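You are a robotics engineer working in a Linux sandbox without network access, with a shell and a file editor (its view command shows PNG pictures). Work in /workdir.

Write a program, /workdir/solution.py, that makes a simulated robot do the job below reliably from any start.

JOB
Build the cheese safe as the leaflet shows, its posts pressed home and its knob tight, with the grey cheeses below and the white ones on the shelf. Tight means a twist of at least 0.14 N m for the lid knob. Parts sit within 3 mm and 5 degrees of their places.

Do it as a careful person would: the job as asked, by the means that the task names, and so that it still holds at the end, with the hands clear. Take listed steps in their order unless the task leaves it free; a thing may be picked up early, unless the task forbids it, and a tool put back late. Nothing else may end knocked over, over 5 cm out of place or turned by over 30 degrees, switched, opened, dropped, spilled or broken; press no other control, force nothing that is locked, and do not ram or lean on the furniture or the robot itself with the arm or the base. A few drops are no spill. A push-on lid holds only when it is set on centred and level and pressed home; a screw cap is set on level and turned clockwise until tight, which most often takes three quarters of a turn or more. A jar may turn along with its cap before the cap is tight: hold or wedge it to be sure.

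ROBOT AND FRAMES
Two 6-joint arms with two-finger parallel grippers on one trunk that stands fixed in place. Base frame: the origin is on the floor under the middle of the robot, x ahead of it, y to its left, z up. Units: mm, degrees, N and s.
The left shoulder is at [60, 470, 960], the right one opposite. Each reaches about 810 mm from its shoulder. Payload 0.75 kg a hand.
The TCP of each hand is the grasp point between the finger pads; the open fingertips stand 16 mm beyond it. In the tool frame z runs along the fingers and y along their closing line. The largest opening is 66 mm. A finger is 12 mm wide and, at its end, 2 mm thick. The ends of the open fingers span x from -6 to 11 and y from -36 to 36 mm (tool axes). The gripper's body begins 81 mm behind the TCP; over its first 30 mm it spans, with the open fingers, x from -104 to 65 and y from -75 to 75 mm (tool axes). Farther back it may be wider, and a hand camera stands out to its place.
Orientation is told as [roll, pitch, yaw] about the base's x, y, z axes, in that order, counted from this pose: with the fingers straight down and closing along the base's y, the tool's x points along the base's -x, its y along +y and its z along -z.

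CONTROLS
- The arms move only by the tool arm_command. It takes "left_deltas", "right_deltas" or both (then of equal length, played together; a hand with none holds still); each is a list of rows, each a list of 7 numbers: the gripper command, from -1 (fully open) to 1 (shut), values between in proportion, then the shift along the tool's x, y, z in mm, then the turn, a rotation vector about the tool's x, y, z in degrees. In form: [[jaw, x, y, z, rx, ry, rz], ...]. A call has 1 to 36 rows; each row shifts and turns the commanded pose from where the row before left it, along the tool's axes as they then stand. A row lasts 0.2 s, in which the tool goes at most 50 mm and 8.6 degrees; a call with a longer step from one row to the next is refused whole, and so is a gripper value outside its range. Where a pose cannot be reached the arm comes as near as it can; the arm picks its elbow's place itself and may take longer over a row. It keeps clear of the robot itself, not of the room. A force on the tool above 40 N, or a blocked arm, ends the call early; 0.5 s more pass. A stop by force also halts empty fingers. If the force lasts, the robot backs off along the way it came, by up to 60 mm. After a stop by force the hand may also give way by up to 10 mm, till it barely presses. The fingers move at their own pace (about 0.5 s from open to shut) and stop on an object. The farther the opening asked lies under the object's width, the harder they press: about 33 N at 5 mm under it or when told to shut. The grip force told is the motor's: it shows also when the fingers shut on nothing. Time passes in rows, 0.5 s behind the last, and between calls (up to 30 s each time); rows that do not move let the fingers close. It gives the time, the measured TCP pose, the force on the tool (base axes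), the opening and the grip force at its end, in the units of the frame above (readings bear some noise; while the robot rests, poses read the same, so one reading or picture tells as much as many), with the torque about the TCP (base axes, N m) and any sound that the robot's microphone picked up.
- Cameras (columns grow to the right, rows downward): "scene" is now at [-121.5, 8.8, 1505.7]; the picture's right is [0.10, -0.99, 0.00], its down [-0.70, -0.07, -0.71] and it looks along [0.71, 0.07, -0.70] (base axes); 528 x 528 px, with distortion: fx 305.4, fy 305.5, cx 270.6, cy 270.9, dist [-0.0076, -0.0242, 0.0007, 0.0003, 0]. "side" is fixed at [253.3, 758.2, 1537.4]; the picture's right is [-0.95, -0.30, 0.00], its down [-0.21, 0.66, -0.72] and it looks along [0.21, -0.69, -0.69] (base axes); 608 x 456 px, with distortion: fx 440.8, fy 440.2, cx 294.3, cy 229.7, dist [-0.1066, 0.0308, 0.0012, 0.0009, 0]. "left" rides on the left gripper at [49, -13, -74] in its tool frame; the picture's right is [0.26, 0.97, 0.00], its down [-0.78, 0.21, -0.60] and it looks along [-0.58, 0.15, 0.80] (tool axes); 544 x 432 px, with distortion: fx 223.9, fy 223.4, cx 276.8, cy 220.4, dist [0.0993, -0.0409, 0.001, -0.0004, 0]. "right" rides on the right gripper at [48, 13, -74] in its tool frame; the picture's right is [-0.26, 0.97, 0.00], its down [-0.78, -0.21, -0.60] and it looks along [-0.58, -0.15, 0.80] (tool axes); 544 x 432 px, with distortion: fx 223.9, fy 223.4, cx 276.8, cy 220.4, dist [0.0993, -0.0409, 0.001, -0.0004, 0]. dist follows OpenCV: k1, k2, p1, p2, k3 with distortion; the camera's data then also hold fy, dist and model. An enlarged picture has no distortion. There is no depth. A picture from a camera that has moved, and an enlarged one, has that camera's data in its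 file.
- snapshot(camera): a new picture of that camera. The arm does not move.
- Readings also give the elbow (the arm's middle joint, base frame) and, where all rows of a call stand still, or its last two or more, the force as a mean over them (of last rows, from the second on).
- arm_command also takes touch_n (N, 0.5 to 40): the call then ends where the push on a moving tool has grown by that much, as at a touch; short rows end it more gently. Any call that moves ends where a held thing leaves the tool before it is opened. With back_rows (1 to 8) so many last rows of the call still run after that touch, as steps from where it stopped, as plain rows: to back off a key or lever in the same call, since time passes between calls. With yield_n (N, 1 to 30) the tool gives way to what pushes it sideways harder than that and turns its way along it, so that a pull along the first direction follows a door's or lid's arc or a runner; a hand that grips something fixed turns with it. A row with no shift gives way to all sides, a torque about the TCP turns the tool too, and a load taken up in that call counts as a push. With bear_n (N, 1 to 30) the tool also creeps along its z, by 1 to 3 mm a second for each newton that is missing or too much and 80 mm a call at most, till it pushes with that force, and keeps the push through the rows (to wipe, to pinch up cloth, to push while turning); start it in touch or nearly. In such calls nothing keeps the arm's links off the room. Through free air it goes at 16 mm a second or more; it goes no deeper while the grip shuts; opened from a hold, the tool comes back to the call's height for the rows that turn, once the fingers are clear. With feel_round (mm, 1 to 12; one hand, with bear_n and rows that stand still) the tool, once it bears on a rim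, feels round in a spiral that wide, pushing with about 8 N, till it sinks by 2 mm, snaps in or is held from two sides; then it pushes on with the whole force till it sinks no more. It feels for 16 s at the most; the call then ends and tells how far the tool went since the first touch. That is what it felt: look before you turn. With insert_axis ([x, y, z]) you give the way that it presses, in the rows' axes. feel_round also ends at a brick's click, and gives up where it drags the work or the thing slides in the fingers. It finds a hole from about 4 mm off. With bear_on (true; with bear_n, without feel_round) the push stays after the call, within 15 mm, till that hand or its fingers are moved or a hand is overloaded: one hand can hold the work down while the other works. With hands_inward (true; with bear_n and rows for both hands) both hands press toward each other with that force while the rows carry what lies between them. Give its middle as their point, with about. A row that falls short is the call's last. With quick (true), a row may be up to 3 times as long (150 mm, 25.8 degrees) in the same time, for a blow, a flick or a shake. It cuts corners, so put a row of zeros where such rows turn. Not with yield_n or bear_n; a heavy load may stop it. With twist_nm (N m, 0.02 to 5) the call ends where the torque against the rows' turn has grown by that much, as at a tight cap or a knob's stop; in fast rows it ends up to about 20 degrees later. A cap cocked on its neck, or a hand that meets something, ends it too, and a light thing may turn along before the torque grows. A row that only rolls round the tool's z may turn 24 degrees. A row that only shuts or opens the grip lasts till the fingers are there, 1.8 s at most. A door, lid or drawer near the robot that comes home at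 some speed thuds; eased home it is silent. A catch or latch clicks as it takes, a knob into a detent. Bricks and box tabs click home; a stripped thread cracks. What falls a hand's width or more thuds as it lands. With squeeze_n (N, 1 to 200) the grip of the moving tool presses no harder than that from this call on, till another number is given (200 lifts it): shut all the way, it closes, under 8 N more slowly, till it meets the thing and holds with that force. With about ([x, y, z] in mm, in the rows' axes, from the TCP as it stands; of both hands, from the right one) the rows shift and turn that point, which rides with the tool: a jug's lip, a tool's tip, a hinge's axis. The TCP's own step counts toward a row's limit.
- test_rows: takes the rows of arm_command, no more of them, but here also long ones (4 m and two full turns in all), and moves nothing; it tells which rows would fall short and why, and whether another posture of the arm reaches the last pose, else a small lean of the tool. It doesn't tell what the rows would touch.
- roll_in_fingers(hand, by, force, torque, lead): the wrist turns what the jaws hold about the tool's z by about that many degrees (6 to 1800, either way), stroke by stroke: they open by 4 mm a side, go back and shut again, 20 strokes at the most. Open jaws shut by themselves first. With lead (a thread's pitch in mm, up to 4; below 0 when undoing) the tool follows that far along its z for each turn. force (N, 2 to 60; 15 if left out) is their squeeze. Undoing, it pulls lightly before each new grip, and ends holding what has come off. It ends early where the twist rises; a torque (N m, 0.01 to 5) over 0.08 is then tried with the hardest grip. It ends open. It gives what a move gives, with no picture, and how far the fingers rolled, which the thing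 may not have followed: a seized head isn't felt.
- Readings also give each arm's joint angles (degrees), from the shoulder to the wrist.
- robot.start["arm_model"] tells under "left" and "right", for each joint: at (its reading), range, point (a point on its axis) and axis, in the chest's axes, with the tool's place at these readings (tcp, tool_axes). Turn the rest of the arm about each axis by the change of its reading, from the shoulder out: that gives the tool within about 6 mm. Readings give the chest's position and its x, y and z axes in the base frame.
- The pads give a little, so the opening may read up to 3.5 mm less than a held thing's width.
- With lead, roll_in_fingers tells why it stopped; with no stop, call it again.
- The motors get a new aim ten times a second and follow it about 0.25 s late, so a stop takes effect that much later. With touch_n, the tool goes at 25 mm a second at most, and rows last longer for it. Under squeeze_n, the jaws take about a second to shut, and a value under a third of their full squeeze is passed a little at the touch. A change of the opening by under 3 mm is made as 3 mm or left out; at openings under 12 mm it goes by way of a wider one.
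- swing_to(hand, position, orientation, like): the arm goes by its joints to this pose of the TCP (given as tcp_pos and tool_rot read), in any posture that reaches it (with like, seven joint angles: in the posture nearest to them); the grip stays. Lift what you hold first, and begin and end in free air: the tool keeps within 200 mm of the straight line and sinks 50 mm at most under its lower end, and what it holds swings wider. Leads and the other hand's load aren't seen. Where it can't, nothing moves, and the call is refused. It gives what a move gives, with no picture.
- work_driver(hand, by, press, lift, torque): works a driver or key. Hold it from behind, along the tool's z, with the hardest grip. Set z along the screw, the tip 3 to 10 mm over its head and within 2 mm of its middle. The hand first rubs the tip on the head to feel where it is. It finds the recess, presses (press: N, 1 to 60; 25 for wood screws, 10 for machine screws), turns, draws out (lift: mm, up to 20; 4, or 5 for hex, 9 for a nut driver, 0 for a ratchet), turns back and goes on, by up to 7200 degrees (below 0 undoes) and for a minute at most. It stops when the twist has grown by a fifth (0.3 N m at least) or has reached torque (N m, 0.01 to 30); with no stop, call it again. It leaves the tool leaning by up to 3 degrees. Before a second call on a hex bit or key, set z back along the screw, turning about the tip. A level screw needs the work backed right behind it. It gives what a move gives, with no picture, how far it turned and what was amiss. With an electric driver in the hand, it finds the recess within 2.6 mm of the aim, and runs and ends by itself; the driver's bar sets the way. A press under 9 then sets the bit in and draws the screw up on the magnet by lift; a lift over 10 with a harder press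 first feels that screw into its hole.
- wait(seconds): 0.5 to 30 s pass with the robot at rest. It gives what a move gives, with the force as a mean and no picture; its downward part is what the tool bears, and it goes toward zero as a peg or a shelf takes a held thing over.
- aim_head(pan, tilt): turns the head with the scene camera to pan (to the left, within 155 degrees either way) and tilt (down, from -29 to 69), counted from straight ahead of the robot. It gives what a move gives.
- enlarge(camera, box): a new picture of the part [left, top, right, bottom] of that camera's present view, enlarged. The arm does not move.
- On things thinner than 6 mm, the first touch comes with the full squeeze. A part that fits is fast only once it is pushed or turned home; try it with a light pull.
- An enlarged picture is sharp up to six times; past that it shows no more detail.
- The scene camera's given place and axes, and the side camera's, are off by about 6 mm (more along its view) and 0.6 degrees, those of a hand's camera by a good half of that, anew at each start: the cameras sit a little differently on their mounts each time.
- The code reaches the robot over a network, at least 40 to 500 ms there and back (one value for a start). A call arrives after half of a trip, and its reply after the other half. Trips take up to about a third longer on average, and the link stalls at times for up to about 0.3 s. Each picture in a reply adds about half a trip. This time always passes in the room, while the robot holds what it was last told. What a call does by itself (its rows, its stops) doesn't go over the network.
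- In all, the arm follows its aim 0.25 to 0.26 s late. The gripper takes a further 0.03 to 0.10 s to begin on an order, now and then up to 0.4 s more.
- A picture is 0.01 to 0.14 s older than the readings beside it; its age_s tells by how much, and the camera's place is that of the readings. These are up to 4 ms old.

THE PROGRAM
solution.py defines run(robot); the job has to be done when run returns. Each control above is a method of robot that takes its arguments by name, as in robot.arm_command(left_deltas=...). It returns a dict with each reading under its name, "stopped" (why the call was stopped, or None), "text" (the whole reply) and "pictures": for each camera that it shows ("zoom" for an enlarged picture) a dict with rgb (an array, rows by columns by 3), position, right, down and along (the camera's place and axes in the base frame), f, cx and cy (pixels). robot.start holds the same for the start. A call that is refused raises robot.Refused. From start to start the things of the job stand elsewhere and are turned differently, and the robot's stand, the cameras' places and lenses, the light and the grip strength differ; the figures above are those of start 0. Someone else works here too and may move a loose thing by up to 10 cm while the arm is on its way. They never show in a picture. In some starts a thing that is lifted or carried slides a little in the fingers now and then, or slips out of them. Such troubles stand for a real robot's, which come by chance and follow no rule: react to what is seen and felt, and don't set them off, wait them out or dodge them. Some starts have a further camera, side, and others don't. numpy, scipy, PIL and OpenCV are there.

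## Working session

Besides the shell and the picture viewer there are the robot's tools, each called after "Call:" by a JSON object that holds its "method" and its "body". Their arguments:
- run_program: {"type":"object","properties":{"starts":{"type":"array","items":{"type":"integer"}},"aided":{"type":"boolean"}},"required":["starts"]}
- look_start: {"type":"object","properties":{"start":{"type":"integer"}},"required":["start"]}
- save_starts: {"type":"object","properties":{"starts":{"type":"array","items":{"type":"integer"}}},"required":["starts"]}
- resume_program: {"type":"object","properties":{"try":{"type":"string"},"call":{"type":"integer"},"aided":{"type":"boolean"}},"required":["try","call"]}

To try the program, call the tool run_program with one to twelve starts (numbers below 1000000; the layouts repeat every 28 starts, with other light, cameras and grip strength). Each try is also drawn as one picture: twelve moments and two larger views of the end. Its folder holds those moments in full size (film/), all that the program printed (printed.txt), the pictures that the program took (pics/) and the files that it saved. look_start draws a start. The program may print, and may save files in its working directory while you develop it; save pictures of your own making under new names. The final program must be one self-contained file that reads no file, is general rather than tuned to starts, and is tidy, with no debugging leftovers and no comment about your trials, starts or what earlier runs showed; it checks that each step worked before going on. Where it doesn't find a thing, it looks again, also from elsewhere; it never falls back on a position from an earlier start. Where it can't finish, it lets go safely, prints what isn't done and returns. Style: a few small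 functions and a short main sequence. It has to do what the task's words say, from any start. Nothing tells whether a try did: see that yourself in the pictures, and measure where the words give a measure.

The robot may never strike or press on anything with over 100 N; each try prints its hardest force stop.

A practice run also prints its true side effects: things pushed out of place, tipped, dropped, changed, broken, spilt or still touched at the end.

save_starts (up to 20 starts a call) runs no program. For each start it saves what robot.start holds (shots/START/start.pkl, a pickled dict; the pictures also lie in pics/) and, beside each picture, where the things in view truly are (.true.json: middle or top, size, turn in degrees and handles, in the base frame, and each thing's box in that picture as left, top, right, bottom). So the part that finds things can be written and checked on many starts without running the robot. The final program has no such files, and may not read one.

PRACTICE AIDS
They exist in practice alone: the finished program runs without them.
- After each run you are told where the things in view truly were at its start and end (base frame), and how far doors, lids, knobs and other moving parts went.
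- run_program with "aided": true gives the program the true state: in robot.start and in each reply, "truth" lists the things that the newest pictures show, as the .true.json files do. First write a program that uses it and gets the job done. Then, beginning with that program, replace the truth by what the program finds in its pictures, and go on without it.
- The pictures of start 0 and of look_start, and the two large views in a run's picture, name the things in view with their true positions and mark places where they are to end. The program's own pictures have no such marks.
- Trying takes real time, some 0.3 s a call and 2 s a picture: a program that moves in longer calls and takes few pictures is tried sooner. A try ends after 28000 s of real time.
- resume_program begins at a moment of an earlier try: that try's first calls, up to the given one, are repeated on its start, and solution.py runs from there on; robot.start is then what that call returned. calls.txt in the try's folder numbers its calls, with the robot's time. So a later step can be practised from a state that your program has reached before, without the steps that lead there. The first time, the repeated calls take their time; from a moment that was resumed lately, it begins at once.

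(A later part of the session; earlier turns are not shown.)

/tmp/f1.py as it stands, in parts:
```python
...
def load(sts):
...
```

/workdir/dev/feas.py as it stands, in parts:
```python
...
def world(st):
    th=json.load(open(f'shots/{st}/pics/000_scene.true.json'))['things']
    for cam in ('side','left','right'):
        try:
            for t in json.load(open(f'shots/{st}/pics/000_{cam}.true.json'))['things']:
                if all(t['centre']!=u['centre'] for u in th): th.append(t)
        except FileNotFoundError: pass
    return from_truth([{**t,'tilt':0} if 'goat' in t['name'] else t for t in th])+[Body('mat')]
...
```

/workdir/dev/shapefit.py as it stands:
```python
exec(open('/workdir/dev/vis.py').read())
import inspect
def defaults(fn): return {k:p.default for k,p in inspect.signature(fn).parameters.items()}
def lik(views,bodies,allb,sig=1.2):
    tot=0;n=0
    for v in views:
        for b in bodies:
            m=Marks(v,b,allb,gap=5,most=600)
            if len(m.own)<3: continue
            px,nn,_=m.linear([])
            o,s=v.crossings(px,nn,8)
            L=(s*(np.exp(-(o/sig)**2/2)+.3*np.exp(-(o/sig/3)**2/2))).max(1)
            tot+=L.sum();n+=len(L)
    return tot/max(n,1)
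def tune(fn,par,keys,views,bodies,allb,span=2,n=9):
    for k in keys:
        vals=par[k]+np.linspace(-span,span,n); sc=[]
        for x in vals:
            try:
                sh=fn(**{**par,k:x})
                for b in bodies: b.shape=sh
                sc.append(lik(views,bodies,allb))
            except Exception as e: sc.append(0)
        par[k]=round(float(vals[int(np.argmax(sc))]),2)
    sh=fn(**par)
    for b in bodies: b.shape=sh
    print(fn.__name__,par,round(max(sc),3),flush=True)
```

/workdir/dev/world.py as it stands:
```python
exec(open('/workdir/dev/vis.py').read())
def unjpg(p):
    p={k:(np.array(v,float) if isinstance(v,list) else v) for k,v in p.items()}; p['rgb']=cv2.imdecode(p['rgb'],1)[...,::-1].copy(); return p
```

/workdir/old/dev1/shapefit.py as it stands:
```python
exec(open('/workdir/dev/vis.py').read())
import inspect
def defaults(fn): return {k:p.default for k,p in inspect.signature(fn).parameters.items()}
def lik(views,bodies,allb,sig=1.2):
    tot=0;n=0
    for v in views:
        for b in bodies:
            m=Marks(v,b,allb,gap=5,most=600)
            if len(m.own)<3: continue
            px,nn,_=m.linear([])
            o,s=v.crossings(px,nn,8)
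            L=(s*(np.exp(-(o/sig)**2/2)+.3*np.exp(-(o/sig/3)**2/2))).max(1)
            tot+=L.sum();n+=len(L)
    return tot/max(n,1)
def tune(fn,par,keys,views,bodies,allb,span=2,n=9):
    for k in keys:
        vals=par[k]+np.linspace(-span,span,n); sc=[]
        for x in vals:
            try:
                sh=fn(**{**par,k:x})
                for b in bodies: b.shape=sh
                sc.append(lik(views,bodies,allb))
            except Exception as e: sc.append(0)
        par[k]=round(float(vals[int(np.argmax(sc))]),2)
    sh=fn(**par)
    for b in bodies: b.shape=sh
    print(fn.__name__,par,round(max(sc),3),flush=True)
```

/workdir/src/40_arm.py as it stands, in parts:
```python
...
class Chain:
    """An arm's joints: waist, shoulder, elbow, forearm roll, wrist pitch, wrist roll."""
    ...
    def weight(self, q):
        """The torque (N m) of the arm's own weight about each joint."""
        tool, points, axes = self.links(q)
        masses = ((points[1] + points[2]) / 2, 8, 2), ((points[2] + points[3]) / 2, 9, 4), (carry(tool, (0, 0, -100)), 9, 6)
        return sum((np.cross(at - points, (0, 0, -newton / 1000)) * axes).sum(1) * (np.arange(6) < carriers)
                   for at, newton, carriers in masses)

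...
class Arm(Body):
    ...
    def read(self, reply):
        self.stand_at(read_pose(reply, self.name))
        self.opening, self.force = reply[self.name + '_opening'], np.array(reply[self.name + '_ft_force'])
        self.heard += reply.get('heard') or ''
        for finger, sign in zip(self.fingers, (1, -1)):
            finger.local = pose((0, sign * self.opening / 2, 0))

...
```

View /workdir/start0/pics/000_scene.png

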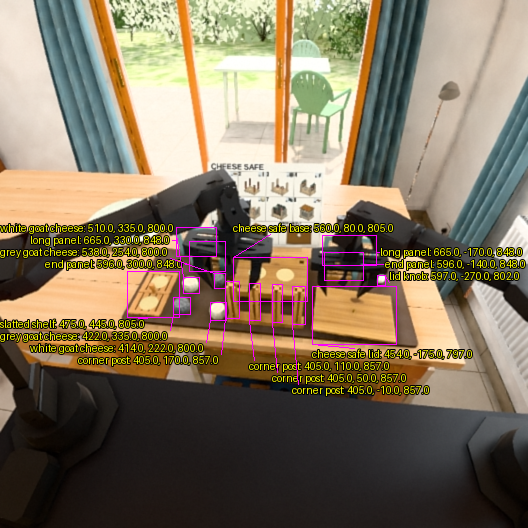

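```bash
cd /workdir && ls runs/015_start2 runs/015_start2/film runs/015_start2/ck; ls shots/0 shots/0/pics; cat shots/0/pics/*scene.true.json | head -c 3500; ls pics; cat mont.py
```

```text
runs/015_start2:
calls.txt
ck
film
film.png
log.txt
moves.pkl
ov
pics
printed.txt
solution.py
views

runs/015_start2/ck:
cal.pkl
near.pkl
posts.pkl

runs/015_start2/film:
00_0s.png
01_19s.png
02_47s.png
03_84s.png
04_108s.png
05_128s.png
06_158s.png
07_191s.png
08_231s.png
09_293s.png
10_353s.png
11_397s.png
shots/0:
pics
start.pkl

shots/0/pics:
000_left.json
000_left.png
000_left.true.json
000_right.json
000_right.png
000_right.true.json
000_scene.json
000_scene.png
000_scene.true.json
000_side.json
000_side.png
000_side.true.json
{"time_s": 0.0, "things": [{"name": "cheese safe base", "centre": [560.0, 80.0, 805.0], "size": [230.0, 170.0, 42.0], "yaw": -90.0, "tilt": 0, "foot_top_z": [784.0, 826.0], "box": [233, 257, 307, 301]}, {"name": "end panel", "centre": [596.0, 300.0, 848.0], "size": [116.0, 15.0, 128.0], "yaw": -90.0, "tilt": 2, "foot_top_z": [784.0, 912.0], "box": [189, 241, 225, 271]}, {"name": "long panel", "centre": [665.0, 330.0, 848.0], "size": [176.0, 6.0, 128.0], "yaw": -90.0, "tilt": 0, "foot_top_z": [784.0, 912.0], "box": [176, 227, 216, 256]}, {"name": "end panel", "centre": [596.0, -140.0, 848.0], "size": [116.0, 15.0, 128.0], "yaw": -90.0, "tilt": 2, "foot_top_z": [784.0, 912.0], "box": [324, 252, 363, 280]}, {"name": "long panel", "centre": [665.0, -170.0, 848.0], "size": [176.0, 6.0, 128.0], "yaw": -90.0, "tilt": 0, "foot_top_z": [784.0, 912.0], "box": [322, 235, 376, 265]}, {"name": "slatted shelf", "centre": [475.0, 445.0, 805.0], "size": [181.0, 101.0, 42.0], "yaw": 0.0, "tilt": 0, "foot_top_z": [784.0, 826.0], "box": [127, 271, 179, 317]}, {"name": "grey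 goat cheese", "centre": [538.0, 254.0, 800.0], "size": [49.0, 49.0, 32.0], "yaw": -178.0, "tilt": 0, "foot_top_z": [784.0, 816.0], "box": [214, 273, 225, 288]}, {"name": "grey goat cheese", "centre": [422.0, 335.0, 800.0], "size": [49.0, 49.0, 32.0], "yaw": -90.0, "tilt": 0, "foot_top_z": [784.0, 816.0], "box": [173, 297, 190, 314]}, {"name": "white goat cheese", "centre": [414.0, 222.0, 800.0], "size": [49.0, 49.0, 32.0], "yaw": 175.0, "tilt": 0, "foot_top_z": [784.0, 816.0], "box": [210, 302, 226, 320]}, {"name": "white goat cheese", "centre": [510.0, 335.0, 800.0], "size": [49.0, 49.0, 32.0], "yaw": -90.0, "tilt": 0, "foot_top_z": [784.0, 816.0], "box": [183, 277, 199, 293]}, {"name": "cheese safe lid", "centre": [454.0, -175.0, 797.0], "size": [230.0, 170.0, 26.0], "yaw": -95.0, "tilt": 0, "foot_top_z": [784.0, 810.0], "box": [312, 286, 396, 344]}, {"name": "corner post", "centre": [405.0, 170.0, 857.0], "size": [24.0, 24.0, 146.0], "yaw": 180.0, "tilt": 0, "foot_top_z": [784.0, 930.0], "box": [225, 281, 239, 318]}, {"name": "corner post", "centre": [405.0, 110.0, 857.0], "size": [24.0, 24.0, 146.0], "yaw": 180.0, "tilt": 0, "foot_top_z": [784.0, 930.0], "box": [249, 283, 260, 320]}, {"name": "corner post", "centre": [405.0, 50.0, 857.0], "size": [24.0, 24.0, 146.0], "yaw": 180.0, "tilt": 0, "foot_top_z": [784.0, 930.0], "box": [272, 284, 282, 322]}, {"name": "corner post", "centre": [405.0, -10.0, 857.0], "size": [24.0, 24.0, 146.0], "yaw": 180.0, "tilt": 0, "foot_top_z": [784.0, 930.0], "box": [292, 286, 305, 324]}, {"name": "lid knob", "centre": [597.0, -270.0, 802.0], "size": [34.0, 34.0, 36.0], "yaw": 153.0, "tilt": 0, "foot_top_z": [784.0, 820.0], "box": [377, 275, 385, 285]}]}import sys, cv2, numpy as np
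def mont(files, cols, out='/tmp/m.png', scale=1.0, label=True):
    ims=[cv2.imread(f) if isinstance(f,str) else f for f in files]
    h=max(i.shape[0] for i in ims); w=max(i.shape[1] for i in ims)
    rows=(len(ims)+cols-1)//cols
    M=np.zeros((rows*h,cols*w,3),np.uint8)
    for k,i in enumerate(ims):
        i=i.copy()
        if label and isinstance(files[k],str): cv2.putText(i,files[k].split('/')[-1][:-4],(4,16),0,0.55,(255,0,255),1,cv2.LINE_AA)
        M[(k//cols)*h:(k//cols)*h+i.shape[0],(k%cols)*w:(k%cols)*w+i.shape[1]]=i
    if scale!=1: M=cv2.resize(M,None,fx=scale,fy=scale,interpolation=cv2.INTER_AREA if scale<1 else cv2.INTER_CUBIC)
    cv2.imwrite(out,M)
if __name__=='__main__':
    mont(sys.argv[3:],int(sys.argv[1]),scale=float(sys.argv[2]))
```

View /workdir/runs/015_start2/film.png

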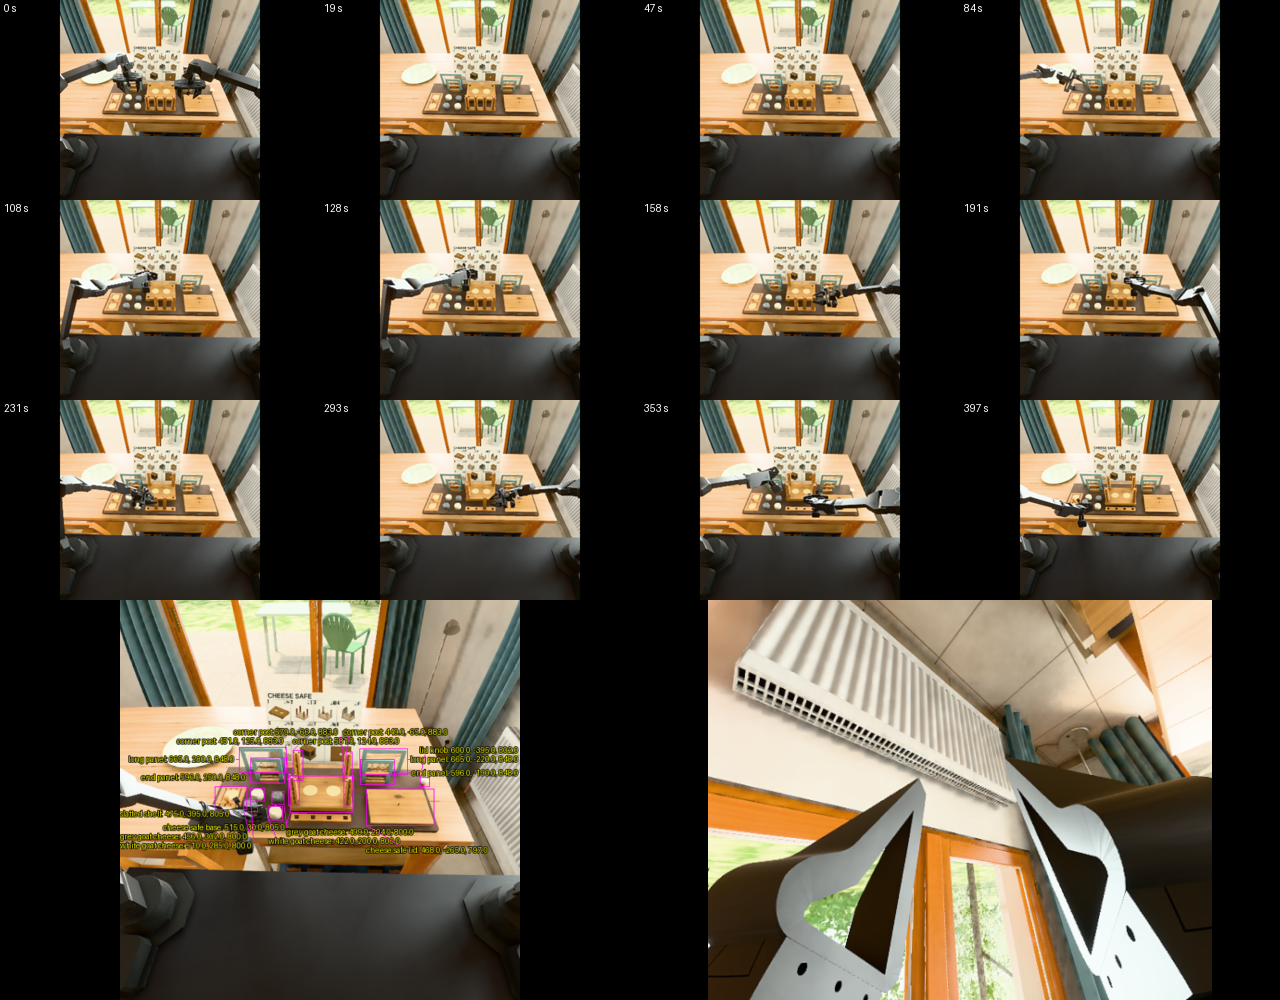

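```bash
cd /workdir && ls runs/003_start0/pics runs/004_start0/pics | head -60; grep -v "  fit" runs/015_start2/log.txt | cut -c1-200 | sed -n 1,90p
```

```text
runs/003_start0/pics:
000_left.json
000_left.png
000_right.json
000_right.png
000_scene.json
000_scene.png
000_side.json
000_side.png
004_scene.json
004_scene.png
005_zoom.json
005_zoom.png
006_zoom.json
006_zoom.png
007_zoom.json
007_zoom.png
008_zoom.json
008_zoom.png
009_zoom.json
009_zoom.png
010_zoom.json
010_zoom.png
011_zoom.json
011_zoom.png
012_zoom.json
012_zoom.png
013_zoom.json
013_zoom.png
014_zoom.json
014_zoom.png
015_zoom.json
015_zoom.png
016_zoom.json
016_zoom.png
017_zoom.json
017_zoom.png

runs/004_start0/pics:
000_left.json
000_left.png
000_right.json
000_right.png
000_scene.json
000_scene.png
000_side.json
000_side.png
038_left.json
038_left.png
039_zoom.json
039_zoom.png
040_zoom.json
040_zoom.png
041_zoom.json
041_zoom.png
042_zoom.json
042_zoom.png
044_left.json
044_left.png
045_zoom.json
   3    9.3   move l 34 at [ 410.   688.9 1134.8] err [-0.63 -0.2  -0.35] [-0.29  0.29  0.16] F [0.8 1.1 1. ] op 66.0  
   5   18.5   move r 38 at [ 410.1 -687.7 1136.5] err [-0.53  1.4   1.35] [-0.21 -0.34  0.  ] F [ 2.3 -1.   0.8] op 66.0  
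   9   18.5 STATE  offs [0. 0. 0. 0. 0. 0.] [0. 0. 0. 0. 0. 0.] cam [0. 0. 0. 0. 0. 0.] [0. 0. 0. 0. 0. 0.] eye [-3.51 -2.51 10.41  0.21  0.26  0.12] table 784.5
  11   34.8   move l 32 at [ 450.3  185.1 1056.6] err [-0.02  0.18  0.05] [0.22 0.01 0.45] F [-1.3  1.9 -0.4] op 66.0  
  13   38.2   move l 9 at [ 450.4  183.9 1058. ] err [ 0.1  -1.04  1.44] [-0.28 -0.03 -0.63] F [ 1.3 -2.  -0.3] op 18.0  
  14   38.2 STATE  offs [-0.77 -0.36  0.1   2.95 -0.22  1.65] [0. 0. 0. 0. 0. 0.] cam [-0.94  0.56 -1.18  0.12  0.04 -0.01] [0. 0. 0. 0. 0. 0.] eye [-3.44 -3.61  9.72  0.18  0.26  0.13] table 785.5
  16   47.6   move l 36 at [ 410.7  688.3 1135.4] err [ 0.02 -0.84  0.21] [0.04 0.   0.09] F [1.6 1.5 2.3] op 18.0  
  18   62.3   move r 33 at [ 450.5 -155.5 1056.7] err [ 0.33 -0.48 -0.85] [-0.17  0.14 -0.23] F [-2.4 -2.7 -0.9] op 66.0  
  20   65.7   move r 9 at [ 450.1 -154.6 1058.1] err [-0.09  0.43  0.6 ] [-0.04  0.04  0.23] F [2.5 2.9 0.5] op 17.7  
  21   65.7 STATE  offs [-0.74 -0.32  0.09  2.94 -0.22  1.65] [ 1.74 -0.02 -0.24 -3.26 -1.09  1.21] cam [-0.94  0.56 -1.18  0.12  0.04 -0.01] [ 1.22 -1.29 -6.34 -0.02  0.07 -0.07] eye [-3.22 -3.58 10.
  23   75.5   move r 38 at [ 410.4 -688.6 1135.4] err [-0.22  0.52  0.29] [ 0.04 -0.03  0.47] F [ 2.5 -1.6  0.3] op 17.7  
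  23   75.5 CHECKPOINT cal call 23
  23   75.5 > choose
  23   75.5 PLAN post left cost 1.0 grip [ 0.   -4.96 84.4 ] tilt 60 roll 180 head -90 -0 spare 221 85
  23   75.5 > grasp
  25   86.8   move l 24 at [405.  168.8 910.7] err [ 0.79  0.68 -0.14] [-0.07 -0.14  0.07] F [-0.4 -0.2  1.3] op 44.0  
  27   88.8   move l 3 at [404.8 148.4 898.1] err [ 0.38  1.92 -0.1 ] [0.18 0.03 0.13] F [-2.1  1.1  1.6] op 44.0  
  29   90.5   move l 3 at [403.9 124.7 886.5] err [-0.6  -0.04  0.81] [0.07 0.01 0.1 ] F [-2.7  1.9  1.4] op 44.0  
  31   93.2   move l 3 at [405.4 122.6 913.6] err [ 0.64 -0.58 -0.52] [-0.18 -0.09  0.01] F [-0.5 -0.1 -2.3] op 22.9  {'free': False}
  32   93.2 > line_up
  34  108.2   move l 36 at [620.2 125.7 945.1] err [-0.29  0.42 -3.72] [0.07 0.07 0.14] F [ 0.  -1.3 -0.3] op 22.9  
  36  109.7   move l 1 at [620.1 125.3 937.6] err [-0.6   0.26 -0.4 ] [-0.11  0.2   0.11] F [-2.6  2.9  0.4] op 22.9  
  38  111.2   move l 1 at [620.2 124.1 932.6] err [-0.49 -0.95 -0.37] [-0.07 -0.12 -0.13] F [ 0.5 -0.7  0.9] op 22.9  
  39  112.3   move l 1 at [620.8 124.4 931.1] err [ 0.07 -0.65 -1.92] [-0.06  0.38 -0.14] F [-2.3  2.5  0.2] op 22.9  
  40  113.4   move l 1 at [620.9 124.6 931.2] err [ 0.16 -0.54 -1.73] [ 0.23  0.34 -0.23] F [ 3.4 -2.8 -1.5] op 22.9  
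  41  114.3   move l 1 at [620.8 124.8 932. ] err [ 0.08 -0.28 -0.97] [ 0.29  0.03 -0.14] F [ 3.  -1.4 -1.3] op 22.9  
  42  115.1   move l 1 at [620.7 124.9 932.1] err [-0.03 -0.18 -0.89] [ 0.34  0.03 -0.05] F [ 2.9 -2.  -0.7] op 22.9  
  42  115.1 REL [-0.32 -0.08 19.11 -0.03  0.34 -0.05]
  42  115.1 TRUTH [('base', 560.0, 30.0, 805.0, 0, -90.0), ('post', 625.0, 126.0, 902.0, 1, -90.0), ('post', 405.0, 60.0, 857.0, 0, -180.0), ('post', 405.0, 0.0, 857.0, 0, -180.0), ('post', 405.0, -60
  42  115.1 > feel_in
  43  116.6   move l 3 at [620.5 124.2 922.1] err [-0.17 -0.85 -1.91] [ 0.04  0.26 -0.11] F [ 0.7 -0.4  0.5] op 22.9  {'free': False}
  43  116.6 REL [ 0.79 -0.55  9.07 -0.26  0.04 -0.11]
  43  116.6 TRUTH [('base', 560.0, 30.0, 805.0, 0, -90.0), ('post', 625.0, 126.0, 892.0, 1, -90.0), ('post', 405.0, 60.0, 857.0, 0, -180.0), ('post', 405.0, 0.0, 857.0, 0, -180.0), ('post', 405.0, -60
  44  117.6   move l 2 at [620.9 124.9 914.6] err [ 0.17 -0.17  0.59] [-0.2   0.1   0.22] F [-1.4 -0.9  2. ] op 22.9  {'free': False}
  44  117.6 > press
  45  118.9   move l 3 at [621.5 124.3 914.2] err [ 0.83 -0.77  2.18] [-0.2  -0.31  0.13] F [-1.4  0.9  9.6] op 22.9  {'push': (0, 0, -8), 'free': False}
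  46  120.3   move l 3 at [621.6 125.2 914.4] err [0.92 0.06 2.45] [-0.56  0.02  0.03] F [ 2.9 -3.3  7.7] op 22.9  {'push': (0, 0, -14), 'free': False}
  47  122.0   move l 3 at [621.8 125.6 914.1] err [1.1  0.46 2.13] [-0.74  0.05  0.28] F [-1.1  1.7 17.5] op 22.9  {'push': (0, 0, -19), 'free': False}
  48  123.4 TEXT arm_command None ['heard: snap'] 'snap'
  48  123.4   move l 3 at [620.4 124.1 912.7] err [-0.28 -1.01  0.71] [-0.21 -0.01  0.04] F [-0.6  0.4 18.4] op 22.9  {'push': (0, 0, -24), 'free': False}
  49  124.6   move l 1 at [620.1 123.7 912.7] err [-0.32 -0.34 -0.01] [ 0.46  0.14 -0.14] F [-1.3  2.5  2.4] op 22.9  {'free': False}
  49  124.6 > leave
  51  127.9   move l 6 at [603.9 123.1 979. ] err [1.08 0.06 2.41] [-0.09 -0.38 -0.04] F [ 0.8 -0.7 -0.9] op 43.7  {'free': False}
  52  127.9 REL [ 0.03 -0.02 -0.01  0.05  0.09  0.06]
  52  127.9 TRUTH [('base', 560.0, 30.0, 805.0, 0, -90.0), ('post', 625.0, 125.0, 883.0, 0, -90.0), ('post', 405.0, 60.0, 857.0, 0, -180.0), ('post', 405.0, 0.0, 857.0, 0, -180.0), ('post', 405.0, -60
  52  127.9 STATE  offs [-0.86 -0.32  0.05  3.01 -0.18  1.63] [ 1.73 -0.01 -0.29 -3.26 -1.05  1.19] cam [-0.8   0.6  -1.47  0.07 -0.05 -0.03] [ 1.22 -1.3  -6.35 -0.03  0.07 -0.07] eye [-3.45 -4.21  9.
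  52  127.9 > choose
  52  127.9 PLAN post right cost 1.3 grip [  0.     4.78 108.55] tilt 70 roll 180 head 90 -0 spare 198 54
  54  141.4   move l 34 at [ 411.9  690.1 1137.8] err [1.28 0.97 2.61] [ 0.29 -0.22 -0.15] F [2.  1.4 1.2] op 43.7  
  54  141.4 > grasp
  56  152.6   move r 28 at [405.7 -83.3 973.8] err [0.95 0.54 1.75] [ 0.17 -0.29  0.37] F [ 0.4 -0.6  1.2] op 43.7  
  58  154.7   move r 3 at [406.6 -75.5 942.3] err [ 1.89 -0.96  0.92] [-0.19  0.07 -0.33] F [ 0.7 -0.1  1.4] op 43.7  
  60  156.8   move r 3 at [404.8 -65.2 912.8] err [ 0.08 -0.03  2.24] [-0.11  0.06 -0.19] F [-1.5 -1.2  0.6] op 43.7  
  61  157.8   move r 1 at [406.  -64.  910.7] err [1.24 1.1  0.14] [-0.12 -0.11 -0.05] F [-2.3 -0.8  1. ] op 43.7  
  62  158.8   move r 1 at [405.9 -64.5 910.5] err [ 1.16  0.66 -0.04] [ 0.1   0.06 -0.36] F [ 2.6  1.  -2.4] op 43.7  
  63  159.9   move r 1 at [403.8 -65.  910.6] err [-0.93  0.15  0.02] [0.11 0.28 0.1 ] F [ 2.3  0.9 -2.3] op 43.7  
  65  162.6   move r 3 at [404.7 -65.2 937.9] err [ 1.01  0.15 -0.65] [-0.14  0.19 -0.2 ] F [-0.4  0.2 -2.1] op 22.9  {'free': False}
  66  162.6 > line_up
  68  179.1   move r 40 at [619.6 -64.7 970.4] err [ 0.21  0.35 -1.12] [ 0.28  0.11 -0.01] F [ 1.3 -0.2  0.8] op 22.9  
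  70  180.7   move r 1 at [619.4 -66.  959.1] err [ 0.02 -0.87 -1.31] [-0.24  0.17  0.17] F [-2.8 -3.1 -0.2] op 22.9  
  72  182.2   move r 1 at [619.3 -65.6 955. ] err [ 0.02 -0.28 -0.42] [ 0.36  0.34 -0.01] F [-2.4 -3.9  0.8] op 22.9  
  73  183.2   move r 1 at [619.7 -65.6 955.6] err [ 0.39 -0.32  0.12] [ 0.18 -0.05 -0.17] F [-1.7 -1.8  0. ] op 22.9  
  73  183.2 REL [ 0.02 -0.49 20.12 -0.05 -0.18 -0.17]
  73  183.2 TRUTH [('base', 560.0, 30.0, 805.0, 0, -90.0), ('post', 625.0, 125.0, 883.0, 0, -90.0), ('post', 405.0, 60.0, 857.0, 0, -180.0), ('post', 405.0, 0.0, 857.0, 0, -180.0), ('post', 625.0, -68
  73  183.2 > feel_in
  74  184.7   move r 3 at [618.3 -64.3 949.4] err [-1.    0.96  2.89] [ 0.07 -0.1   0.1 ] F [-1.7 -1.8  4.6] op 22.9  {'free': False}
  75  188.1   move r 13 at [616.8 -64.3 941. ] err [-2.5   0.99 -7.32] [-0.3   0.63  0.19] F [1.9 1.9 1.1] op 22.9  {'push': (0, 0, -3), 'free': False}
  75  188.1 REL [0.43 3.68 5.53 0.63 0.3  0.19]
  75  188.1 TRUTH [('base', 560.0, 30.0, 805.0, 0, -90.0), ('post', 625.0, 125.0, 883.0, 0, -90.0), ('post', 405.0, 60.0, 857.0, 0, 180.0), ('post', 405.0, 0.0, 857.0, 0, 180.0), ('post', 623.0, -66.0
  76  189.4   move r 2 at [617.1 -63.6 937. ] err [-2.14  1.72  0.56] [-0.38  0.18  0.55] F [-2.2 -0.6  2.7] op 22.9  {'free': False}
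  76  189.4 > press
  77  190.8   move r 3 at [618.9 -63.5 936.7] err [-0.38  1.8   2.19] [-0.08 -0.24  0.2 ] F [-1.6 -1.3  6.6] op 22.9  {'push': (0, 0, -8), 'free': False}
  78  192.3 TEXT arm_command None ['heard: snap'] 'snap'
  78  192.3   move r 3 at [619.1 -63.6 935.4] err [-0.15  1.68  0.98] [-0.07 -0.04  0.2 ] F [ 3.3  2.5 13.6] op 22.9  {'push': (0, 0, -14), 'free': False}
  79  193.3   move r 1 at [619.2 -63.2 935.3] err [ 0.09  0.38 -0.1 ] [0.04 0.1  0.09] F [-1.6 -1.2  2.6] op 22.9  {'free': False}
  79  193.3 > leave
  81  196.7   move r 6 at [600.6 -64.  992. ] err [-0.17  0.43 -1.62] [-0.5   0.18  0.07] F [ 3.6  3.9 -0.3] op 43.7  {'free': False}
  82  196.7 REL [ 0.05  0.05 -0.21 -0.12  0.02 -0.04]
  82  196.7 TRUTH [('base', 560.0, 30.0, 805.0, 0, -90.0), ('post', 625.0, 124.0, 883.0, 0, -90.0), ('post', 405.0, 60.0, 857.0, 0, 180.0), ('post', 405.0, 0.0, 857.0, 0, 180.0), ('post', 624.0, -66.0
  82  196.7 STATE  offs [-0.85 -0.33  0.04  3.02 -0.17  1.64] [ 1.72  0.01 -0.36 -3.31 -0.98  1.01] cam [-0.8   0.59 -1.48  0.06 -0.06 -0.04] [ 1.   -1.38 -6.23 -0.07  0.21 -0.04] eye [-2.87 -4.28  9.
  82  196.7 > choose
  82  196.7 PLAN post left cost 1.0 grip [ 0.   -4.96 84.4 ] tilt 60 roll 180 head -90 -0 spare 190 172
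  84  210.4   move r 37 at [ 409.9 -688.1 1135. ] err [-0.71  1.03 -0.14] [0.02 0.28 0.29] F [ 2.4 -1.   2.5] op 43.7  
  84  210.4 > grasp
  86  221.8   move l 28 at [402.3 110.3 910.5] err [-2.34  2.24 -0.86] [-0.02  0.16 -0.09] F [0.4 0.3 0.1] op 43.7  
  88  223.7   move l 3 at [404.1  87.6 898.3] err [-0.64  1.18 -0.46] [ 0.37  0.14 -0.19] F [-2.6  1.3  0.5] op 43.7  
  90  225.4   move l 3 at [403.5  65.8 885.2] err [-1.31  1.1  -1.01] [ 0.06 -0.05 -0.04] F [-2.8  1.7  0.3] op 43.7  
  91  226.4   move l 1 at [404.8  64.8 884.8] err [-0.09  0.12 -1.39] [-0.03  0.07  0.09] F [-1.8  1.7  0.6] op 43.7  
  92  227.5   move l 1 at [405.8  63.8 889.1] err [ 0.97 -0.92  2.97] [-0.36 -0.1   0.22] F [ 0.1  0.2 -1.7] op 43.7  
  93  228.5   move l 1 at [403.3  66.  883.8] err [-1.54  1.27 -2.33] [ 0.35 -0.24 -0.18] F [0.  0.3 1. ] op 43.7  
```

```bash
cd /workdir && python3 mont.py 5 0.5 runs/003_start0/pics/0*zoom.png
```

```text
(no output)
```

View /tmp/m.png

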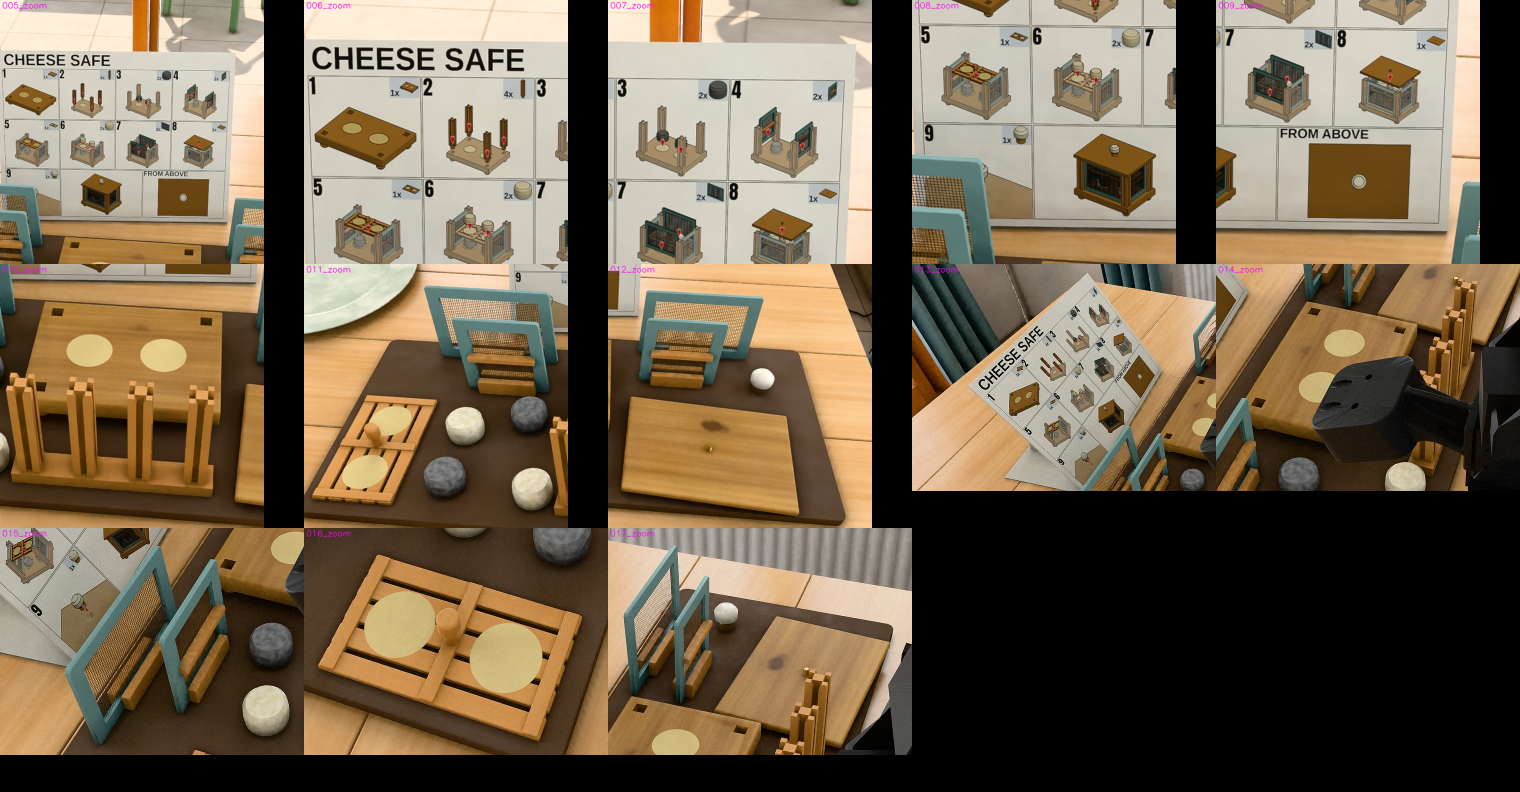

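```bash
cd /workdir && for d in runs/008_* runs/009_*; do echo $d $(stat -c %y $d/pics/000_scene.png | cut -c12-19) $(stat -c %y $d/film.png | cut -c12-19) $(stat -c %y $d/solution.py | cut -c12-19) $(tail -1 $d/calls.txt | cut -c1-60); done; cat runs/015_start2/calls.txt | sed -n 20,50p | cut -c1-120; cat runs/015_start2/printed.txt
```

```text
runs/008_start0 00:00:00 00:00:00 04:02:43 160 162.9 s arm_command
runs/008_start1 00:00:00 00:00:00 04:02:49 160 171.4 s arm_command
runs/008_start2 00:00:00 00:00:00 04:02:19 160 183.7 s arm_command
runs/008_start22 00:00:00 00:00:00 04:02:18 160 179.4 s arm_command
runs/008_start3 00:00:00 00:00:00 04:02:20 160 214.5 s arm_command
runs/008_start6 00:00:00 00:00:00 04:02:19 160 177.6 s arm_command
runs/009_start0 00:00:00 00:00:00 04:18:53 62 60.9 s arm_command
runs/009_start1 00:00:00 00:00:00 04:18:55 62 62.5 s arm_command
20 65.7 s arm_command
21 65.8 s enlarge
22 74.3 s arm_command
23 75.5 s arm_command
24 83.8 s arm_command
25 86.8 s arm_command
26 86.9 s enlarge
27 88.8 s arm_command
28 88.9 s enlarge
29 90.5 s arm_command
30 91.8 s arm_command
31 93.2 s arm_command
32 93.3 s enlarge
33 101.8 s arm_command
34 108.2 s arm_command
35 108.3 s enlarge
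36 109.7 s arm_command
37 109.9 s enlarge
38 111.2 s arm_command
39 112.3 s arm_command
40 113.4 s arm_command
41 114.3 s arm_command
42 115.1 s arm_command
43 116.6 s arm_command
44 117.6 s arm_command
45 118.9 s arm_command
46 120.3 s arm_command
47 122.0 s arm_command
48 123.4 s arm_command
49 124.6 s arm_command
50 125.9 s arm_command
e Trouble(f'the {thing.name} is not where it was')
sol.Trouble: the grey cheese is not where it was
```

```bash
cd /workdir && cat > /tmp/a.py <<'E'
exec(open('/workdir/dev/world.py').read())
M=pickle.load(open('runs/015_start2/moves.pkl','rb'))
ch={s:Chain((60,470 if s=='left' else -470,960)) for s in('left','right')}
for m in M:
    if m['len']<=3 and not m['k'].get('push') and m['n']<125:
        c=ch[m['side']]; w=c.weight(m['q1'])
        print(m['n'],m['side'][0],'want',(m['want']-m['q0']),'got-want',(m['q1']-m['want']),'c-q',m['c1']-m['q1'])
E
python3 /tmp/a.py
```

```text
27 l want [ 3.19  3.22 -1.7   3.12 -1.96 -1.4 ] got-want [-0.23 -0.14  0.14 -0.25 -0.04  0.13] c-q [ 0.48 -0.25 -0.92  0.68  0.06 -0.47]
29 l want [ 3.22  2.96 -1.96  3.   -2.14 -1.45] got-want [ 0.08 -0.23  0.15 -0.02 -0.15  0.17] c-q [ 0.27 -0.13 -0.99  0.54  0.19 -0.56]
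31 l want [-0.   -3.75 -0.7  -3.53  0.47  5.66] got-want [ 0.01  0.21 -0.09  0.33  0.03 -0.36] c-q [ 0.31 -1.89 -0.84 -0.2   0.09  0.65]
36 l want [ 0.2   0.99 -0.5  -0.38 -0.03  0.28] got-want [ 0.01 -0.07  0.09  0.3   0.05 -0.07] c-q [ 0.3  -0.58 -1.17 -0.56 -0.09  0.19]
38 l want [ 0.08  0.58  0.08 -1.2  -0.06  1.17] got-want [ 0.09  0.01  0.12 -0.35 -0.13  0.4 ] c-q [ 0.21 -0.63 -0.35 -0.02  0.08 -0.25]
39 l want [-0.09 -0.01 -0.12  0.35  0.13 -0.4 ] got-want [-0.05  0.19 -0.2   0.64 -0.17 -0.55] c-q [-0.23 -0.8  -0.92 -0.64  0.17  0.09]
40 l want [ 0.05 -0.19  0.2  -0.64  0.17  0.55] got-want [-0.03  0.21 -0.24  0.61 -0.08 -0.83] c-q [ 0.33 -2.42  0.02 -0.84  0.15  0.82]
41 l want [ 0.03 -0.21  0.24 -0.61  0.08  0.83] got-want [ 0.02  0.14 -0.09 -0.01  0.03 -0.27] c-q [ 0.28 -2.43 -0.04 -0.38  0.08  0.41]
42 l want [-0.02 -0.14  0.09  0.01 -0.03  0.27] got-want [ 0.05  0.15 -0.12  0.01  0.16 -0.28] c-q [ 0.27 -2.5   0.03 -0.41 -0.03  0.53]
43 l want [-0.05  0.6   0.57 -1.48 -0.59  2.13] got-want [ 0.03  0.22 -0.18  0.38 -0.06 -0.36] c-q [-0.29 -0.85  0.09 -0.77  0.02  0.73]
44 l want [-0.03  0.65  0.61 -2.03 -0.37  2.41] got-want [ 0.01  0.03 -0.25  0.43  0.17 -0.18] c-q [-0.26 -0.67  0.16 -0.82 -0.19  0.54]
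49 l want [-0.  0. -0.  0. -0.  0.] got-want [ 0.07  0.05 -0.18  0.41  0.21 -0.83] c-q [ 0.23 -0.68  0.09 -0.8  -0.08  0.53]
58 r want [ 1.17  4.24  0.62  4.53 -0.67 -5.64] got-want [-0.15 -0.14 -0.14 -0.28 -0.25  0.52] c-q [ 0.41 -0.37  0.13  0.73  0.28 -0.78]
60 r want [ 1.43  4.83 -0.48  4.2  -0.08 -5.68] got-want [ 0.04 -0.39  0.06 -0.18 -0.26  0.51] c-q [ 0.28 -0.09 -0.89  0.72  0.42 -0.93]
61 r want [-0.04  0.39 -0.06  0.18  0.26 -0.51] got-want [ 0.08  0.12 -0.38 -0.16 -0.23  0.24] c-q [-0.32 -0.44 -0.48  0.77  0.41 -0.82]
62 r want [-0.08 -0.12  0.38  0.16  0.23 -0.24] got-want [ 0.06  0.09 -0.08  0.42 -0.2  -0.06] c-q [-0.31 -1.77  0.15  0.25  0.48 -0.61]
63 r want [-0.06 -0.09  0.08 -0.42  0.2   0.06] got-want [0.02 0.02 0.06 0.01 0.21 0.17] c-q [-0.27 -1.73  0.05  0.12  0.15  0.2 ]
65 r want [ 0.   -3.62 -0.57 -3.05 -0.47  5.17] got-want [-0.01  0.12 -0.16 -0.08 -0.18  0.34] c-q [-0.24 -1.81 -0.72  0.23  0.3   0.04]
70 r want [ 0.21  1.24 -0.9   0.2   0.24 -0.19] got-want [-0.1  -0.1   0.35 -0.02 -0.23 -0.13] c-q [ 0.41 -0.58 -1.36 -0.06  0.34 -0.51]
72 r want [ 0.18  1.06 -1.28  0.25  0.47  0.06] got-want [-0.08 -0.1   0.06  0.49 -0.22 -0.07] c-q [ 0.43 -0.54 -1.22 -0.57  0.42  0.35]
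73 r want [ 0.08  0.1  -0.06 -0.49  0.22  0.07] got-want [-0.02  0.06 -0.11 -0.02  0.09  0.21] c-q [ 0.41 -0.66 -1.07 -0.49  0.2   0.07]
74 r want [ 0.02  0.65  0.55 -1.15 -0.29  1.42] got-want [ 0.13 -0.29  0.04  0.1   0.06 -0.17] c-q [ 0.24 -0.34 -0.06 -0.6  -0.02  0.45]
76 r want [-0.19  0.7  -0.01 -1.64 -0.12  1.94] got-want [ 0.17 -0.33  0.4   0.14 -0.26 -0.53] c-q [-0.42 -0.3  -0.41 -0.64  0.3   0.81]
79 r want [ 0. -0.  0. -0.  0.  0.] got-want [-0.01  0.02 -0.09  0.18 -0.11 -0.17] c-q [-0.23 -0.65  0.07 -0.41  0.15  0.45]
88 l want [ 2.68  3.68 -3.15  2.46 -1.87 -0.88] got-want [-0.08 -0.1   0.02 -0.71  0.07  0.53] c-q [ 0.44 -0.19 -0.91  1.04 -0.07 -0.82]
90 l want [ 2.73  3.19 -2.45  3.23 -2.26 -1.44] got-want [-0.01 -0.11  0.43  0.22 -0.03 -0.45] c-q [ 0.41 -0.17 -1.33  0.26 -0.   -0.  ]
91 l want [ 0.01  0.11 -0.43 -0.22  0.03  0.45] got-want [-0.    0.15  0.1   0.31 -0.02 -0.29] c-q [ 0.39 -0.39 -1.16 -0.18 -0.02  0.89]
92 l want [ 0.   -0.15 -0.1  -0.31  0.02  0.29] got-want [ 0.02 -0.2  -0.1   0.32 -0.01  0.03] c-q [ 0.38 -1.89 -1.   -0.32 -0.04  0.68]
93 l want [-0.02  0.2   0.1  -0.32  0.01 -0.03] got-want [ 0.03 -0.04  0.42 -0.04 -0.2  -0.52] c-q [ 0.39 -0.26 -0.37 -0.08  0.17  0.22]
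94 l want [-0.03  0.04 -0.42  0.04  0.2   0.52] got-want [-0.23  0.26 -0.13  0.    0.15  0.31] c-q [-0.05 -0.54 -0.97  0.39  0.04  0.39]
96 l want [ 0.   -3.49 -0.67 -3.96  0.3   5.73] got-want [-0.21 -0.36  0.33  0.05  0.   -0.04] c-q [-0.07 -1.63 -1.41 -0.14  0.11  0.61]
101 l want [ 0.06  1.09  0.16 -0.35  0.06  0.81] got-want [ 0.14 -0.17  0.13 -0.11 -0.24  0.3 ] c-q [ 0.22 -0.15 -0.36 -0.37  0.33  0.11]
102 l want [-0.14  0.17 -0.13  0.11  0.24 -0.3 ] got-want [-0.18  0.08 -0.02  0.17 -0.29 -0.12] c-q [-0.1  -0.33 -1.1  -0.32  0.38 -0.17]
104 l want [ 0.33  0.55  0.14 -0.95  0.38  1.19] got-want [-0.08  0.1  -0.03 -0.27 -0.14  0.23] c-q [ 0.44 -0.39 -0.25 -0.17  0.35  0.06]
105 l want [ 0.08 -0.1   0.03  0.27  0.14 -0.23] got-want [-0.04 -0.42  0.22 -0.42 -0.09  0.25] c-q [ 0.44 -1.62 -0.52  0.21  0.36 -0.5 ]
106 l want [ 0.04  0.42 -0.22  0.42  0.09 -0.25] got-want [-0.03  0.   -0.    0.38  0.09 -0.25] c-q [ 0.42 -0.33 -1.1  -0.43  0.21 -0.1 ]
107 l want [ 0.03 -0.    0.   -0.38 -0.09  0.25] got-want [-0.02  0.05 -0.09  0.48 -0.16 -0.21] c-q [ 0.39 -0.38 -1.02 -0.8   0.11  0.42]
108 l want [ 0.02 -0.05  0.09 -0.48  0.16  0.21] got-want [ 0.03 -0.29  0.26 -0.61 -0.1   0.4 ] c-q [ 0.35 -1.59 -0.53  0.12  0.41 -0.11]
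109 l want [-0.03  1.27  0.12 -0.78 -0.11  1.54] got-want [ 0.14 -0.15  0.21 -0.65  0.06  0.54] c-q [ 0.29 -0.18 -0.47  0.32 -0.1  -0.42]
110 l want [-0.14  1.28  0.16 -0.89 -0.26  1.59] got-want [ 0.06 -0.26  0.45 -0.34 -0.26  0.66] c-q [-0.26 -0.08 -0.7   0.03  0.23 -0.54]
114 l want [ 0. -0. -0.  0.  0. -0.] got-want [ 0.02  0.    0.03 -0.07 -0.05 -0.01] c-q [ 0.37 -0.34 -0.28 -0.12  0.41 -0.24]
123 r want [ 1.97  3.24 -3.15  2.11 -1.48 -0.63] got-want [-0.14  0.09 -0.26 -0.29  0.31 -0.06] c-q [ 0.46 -0.64 -0.79  0.72 -0.29 -0.53]
```

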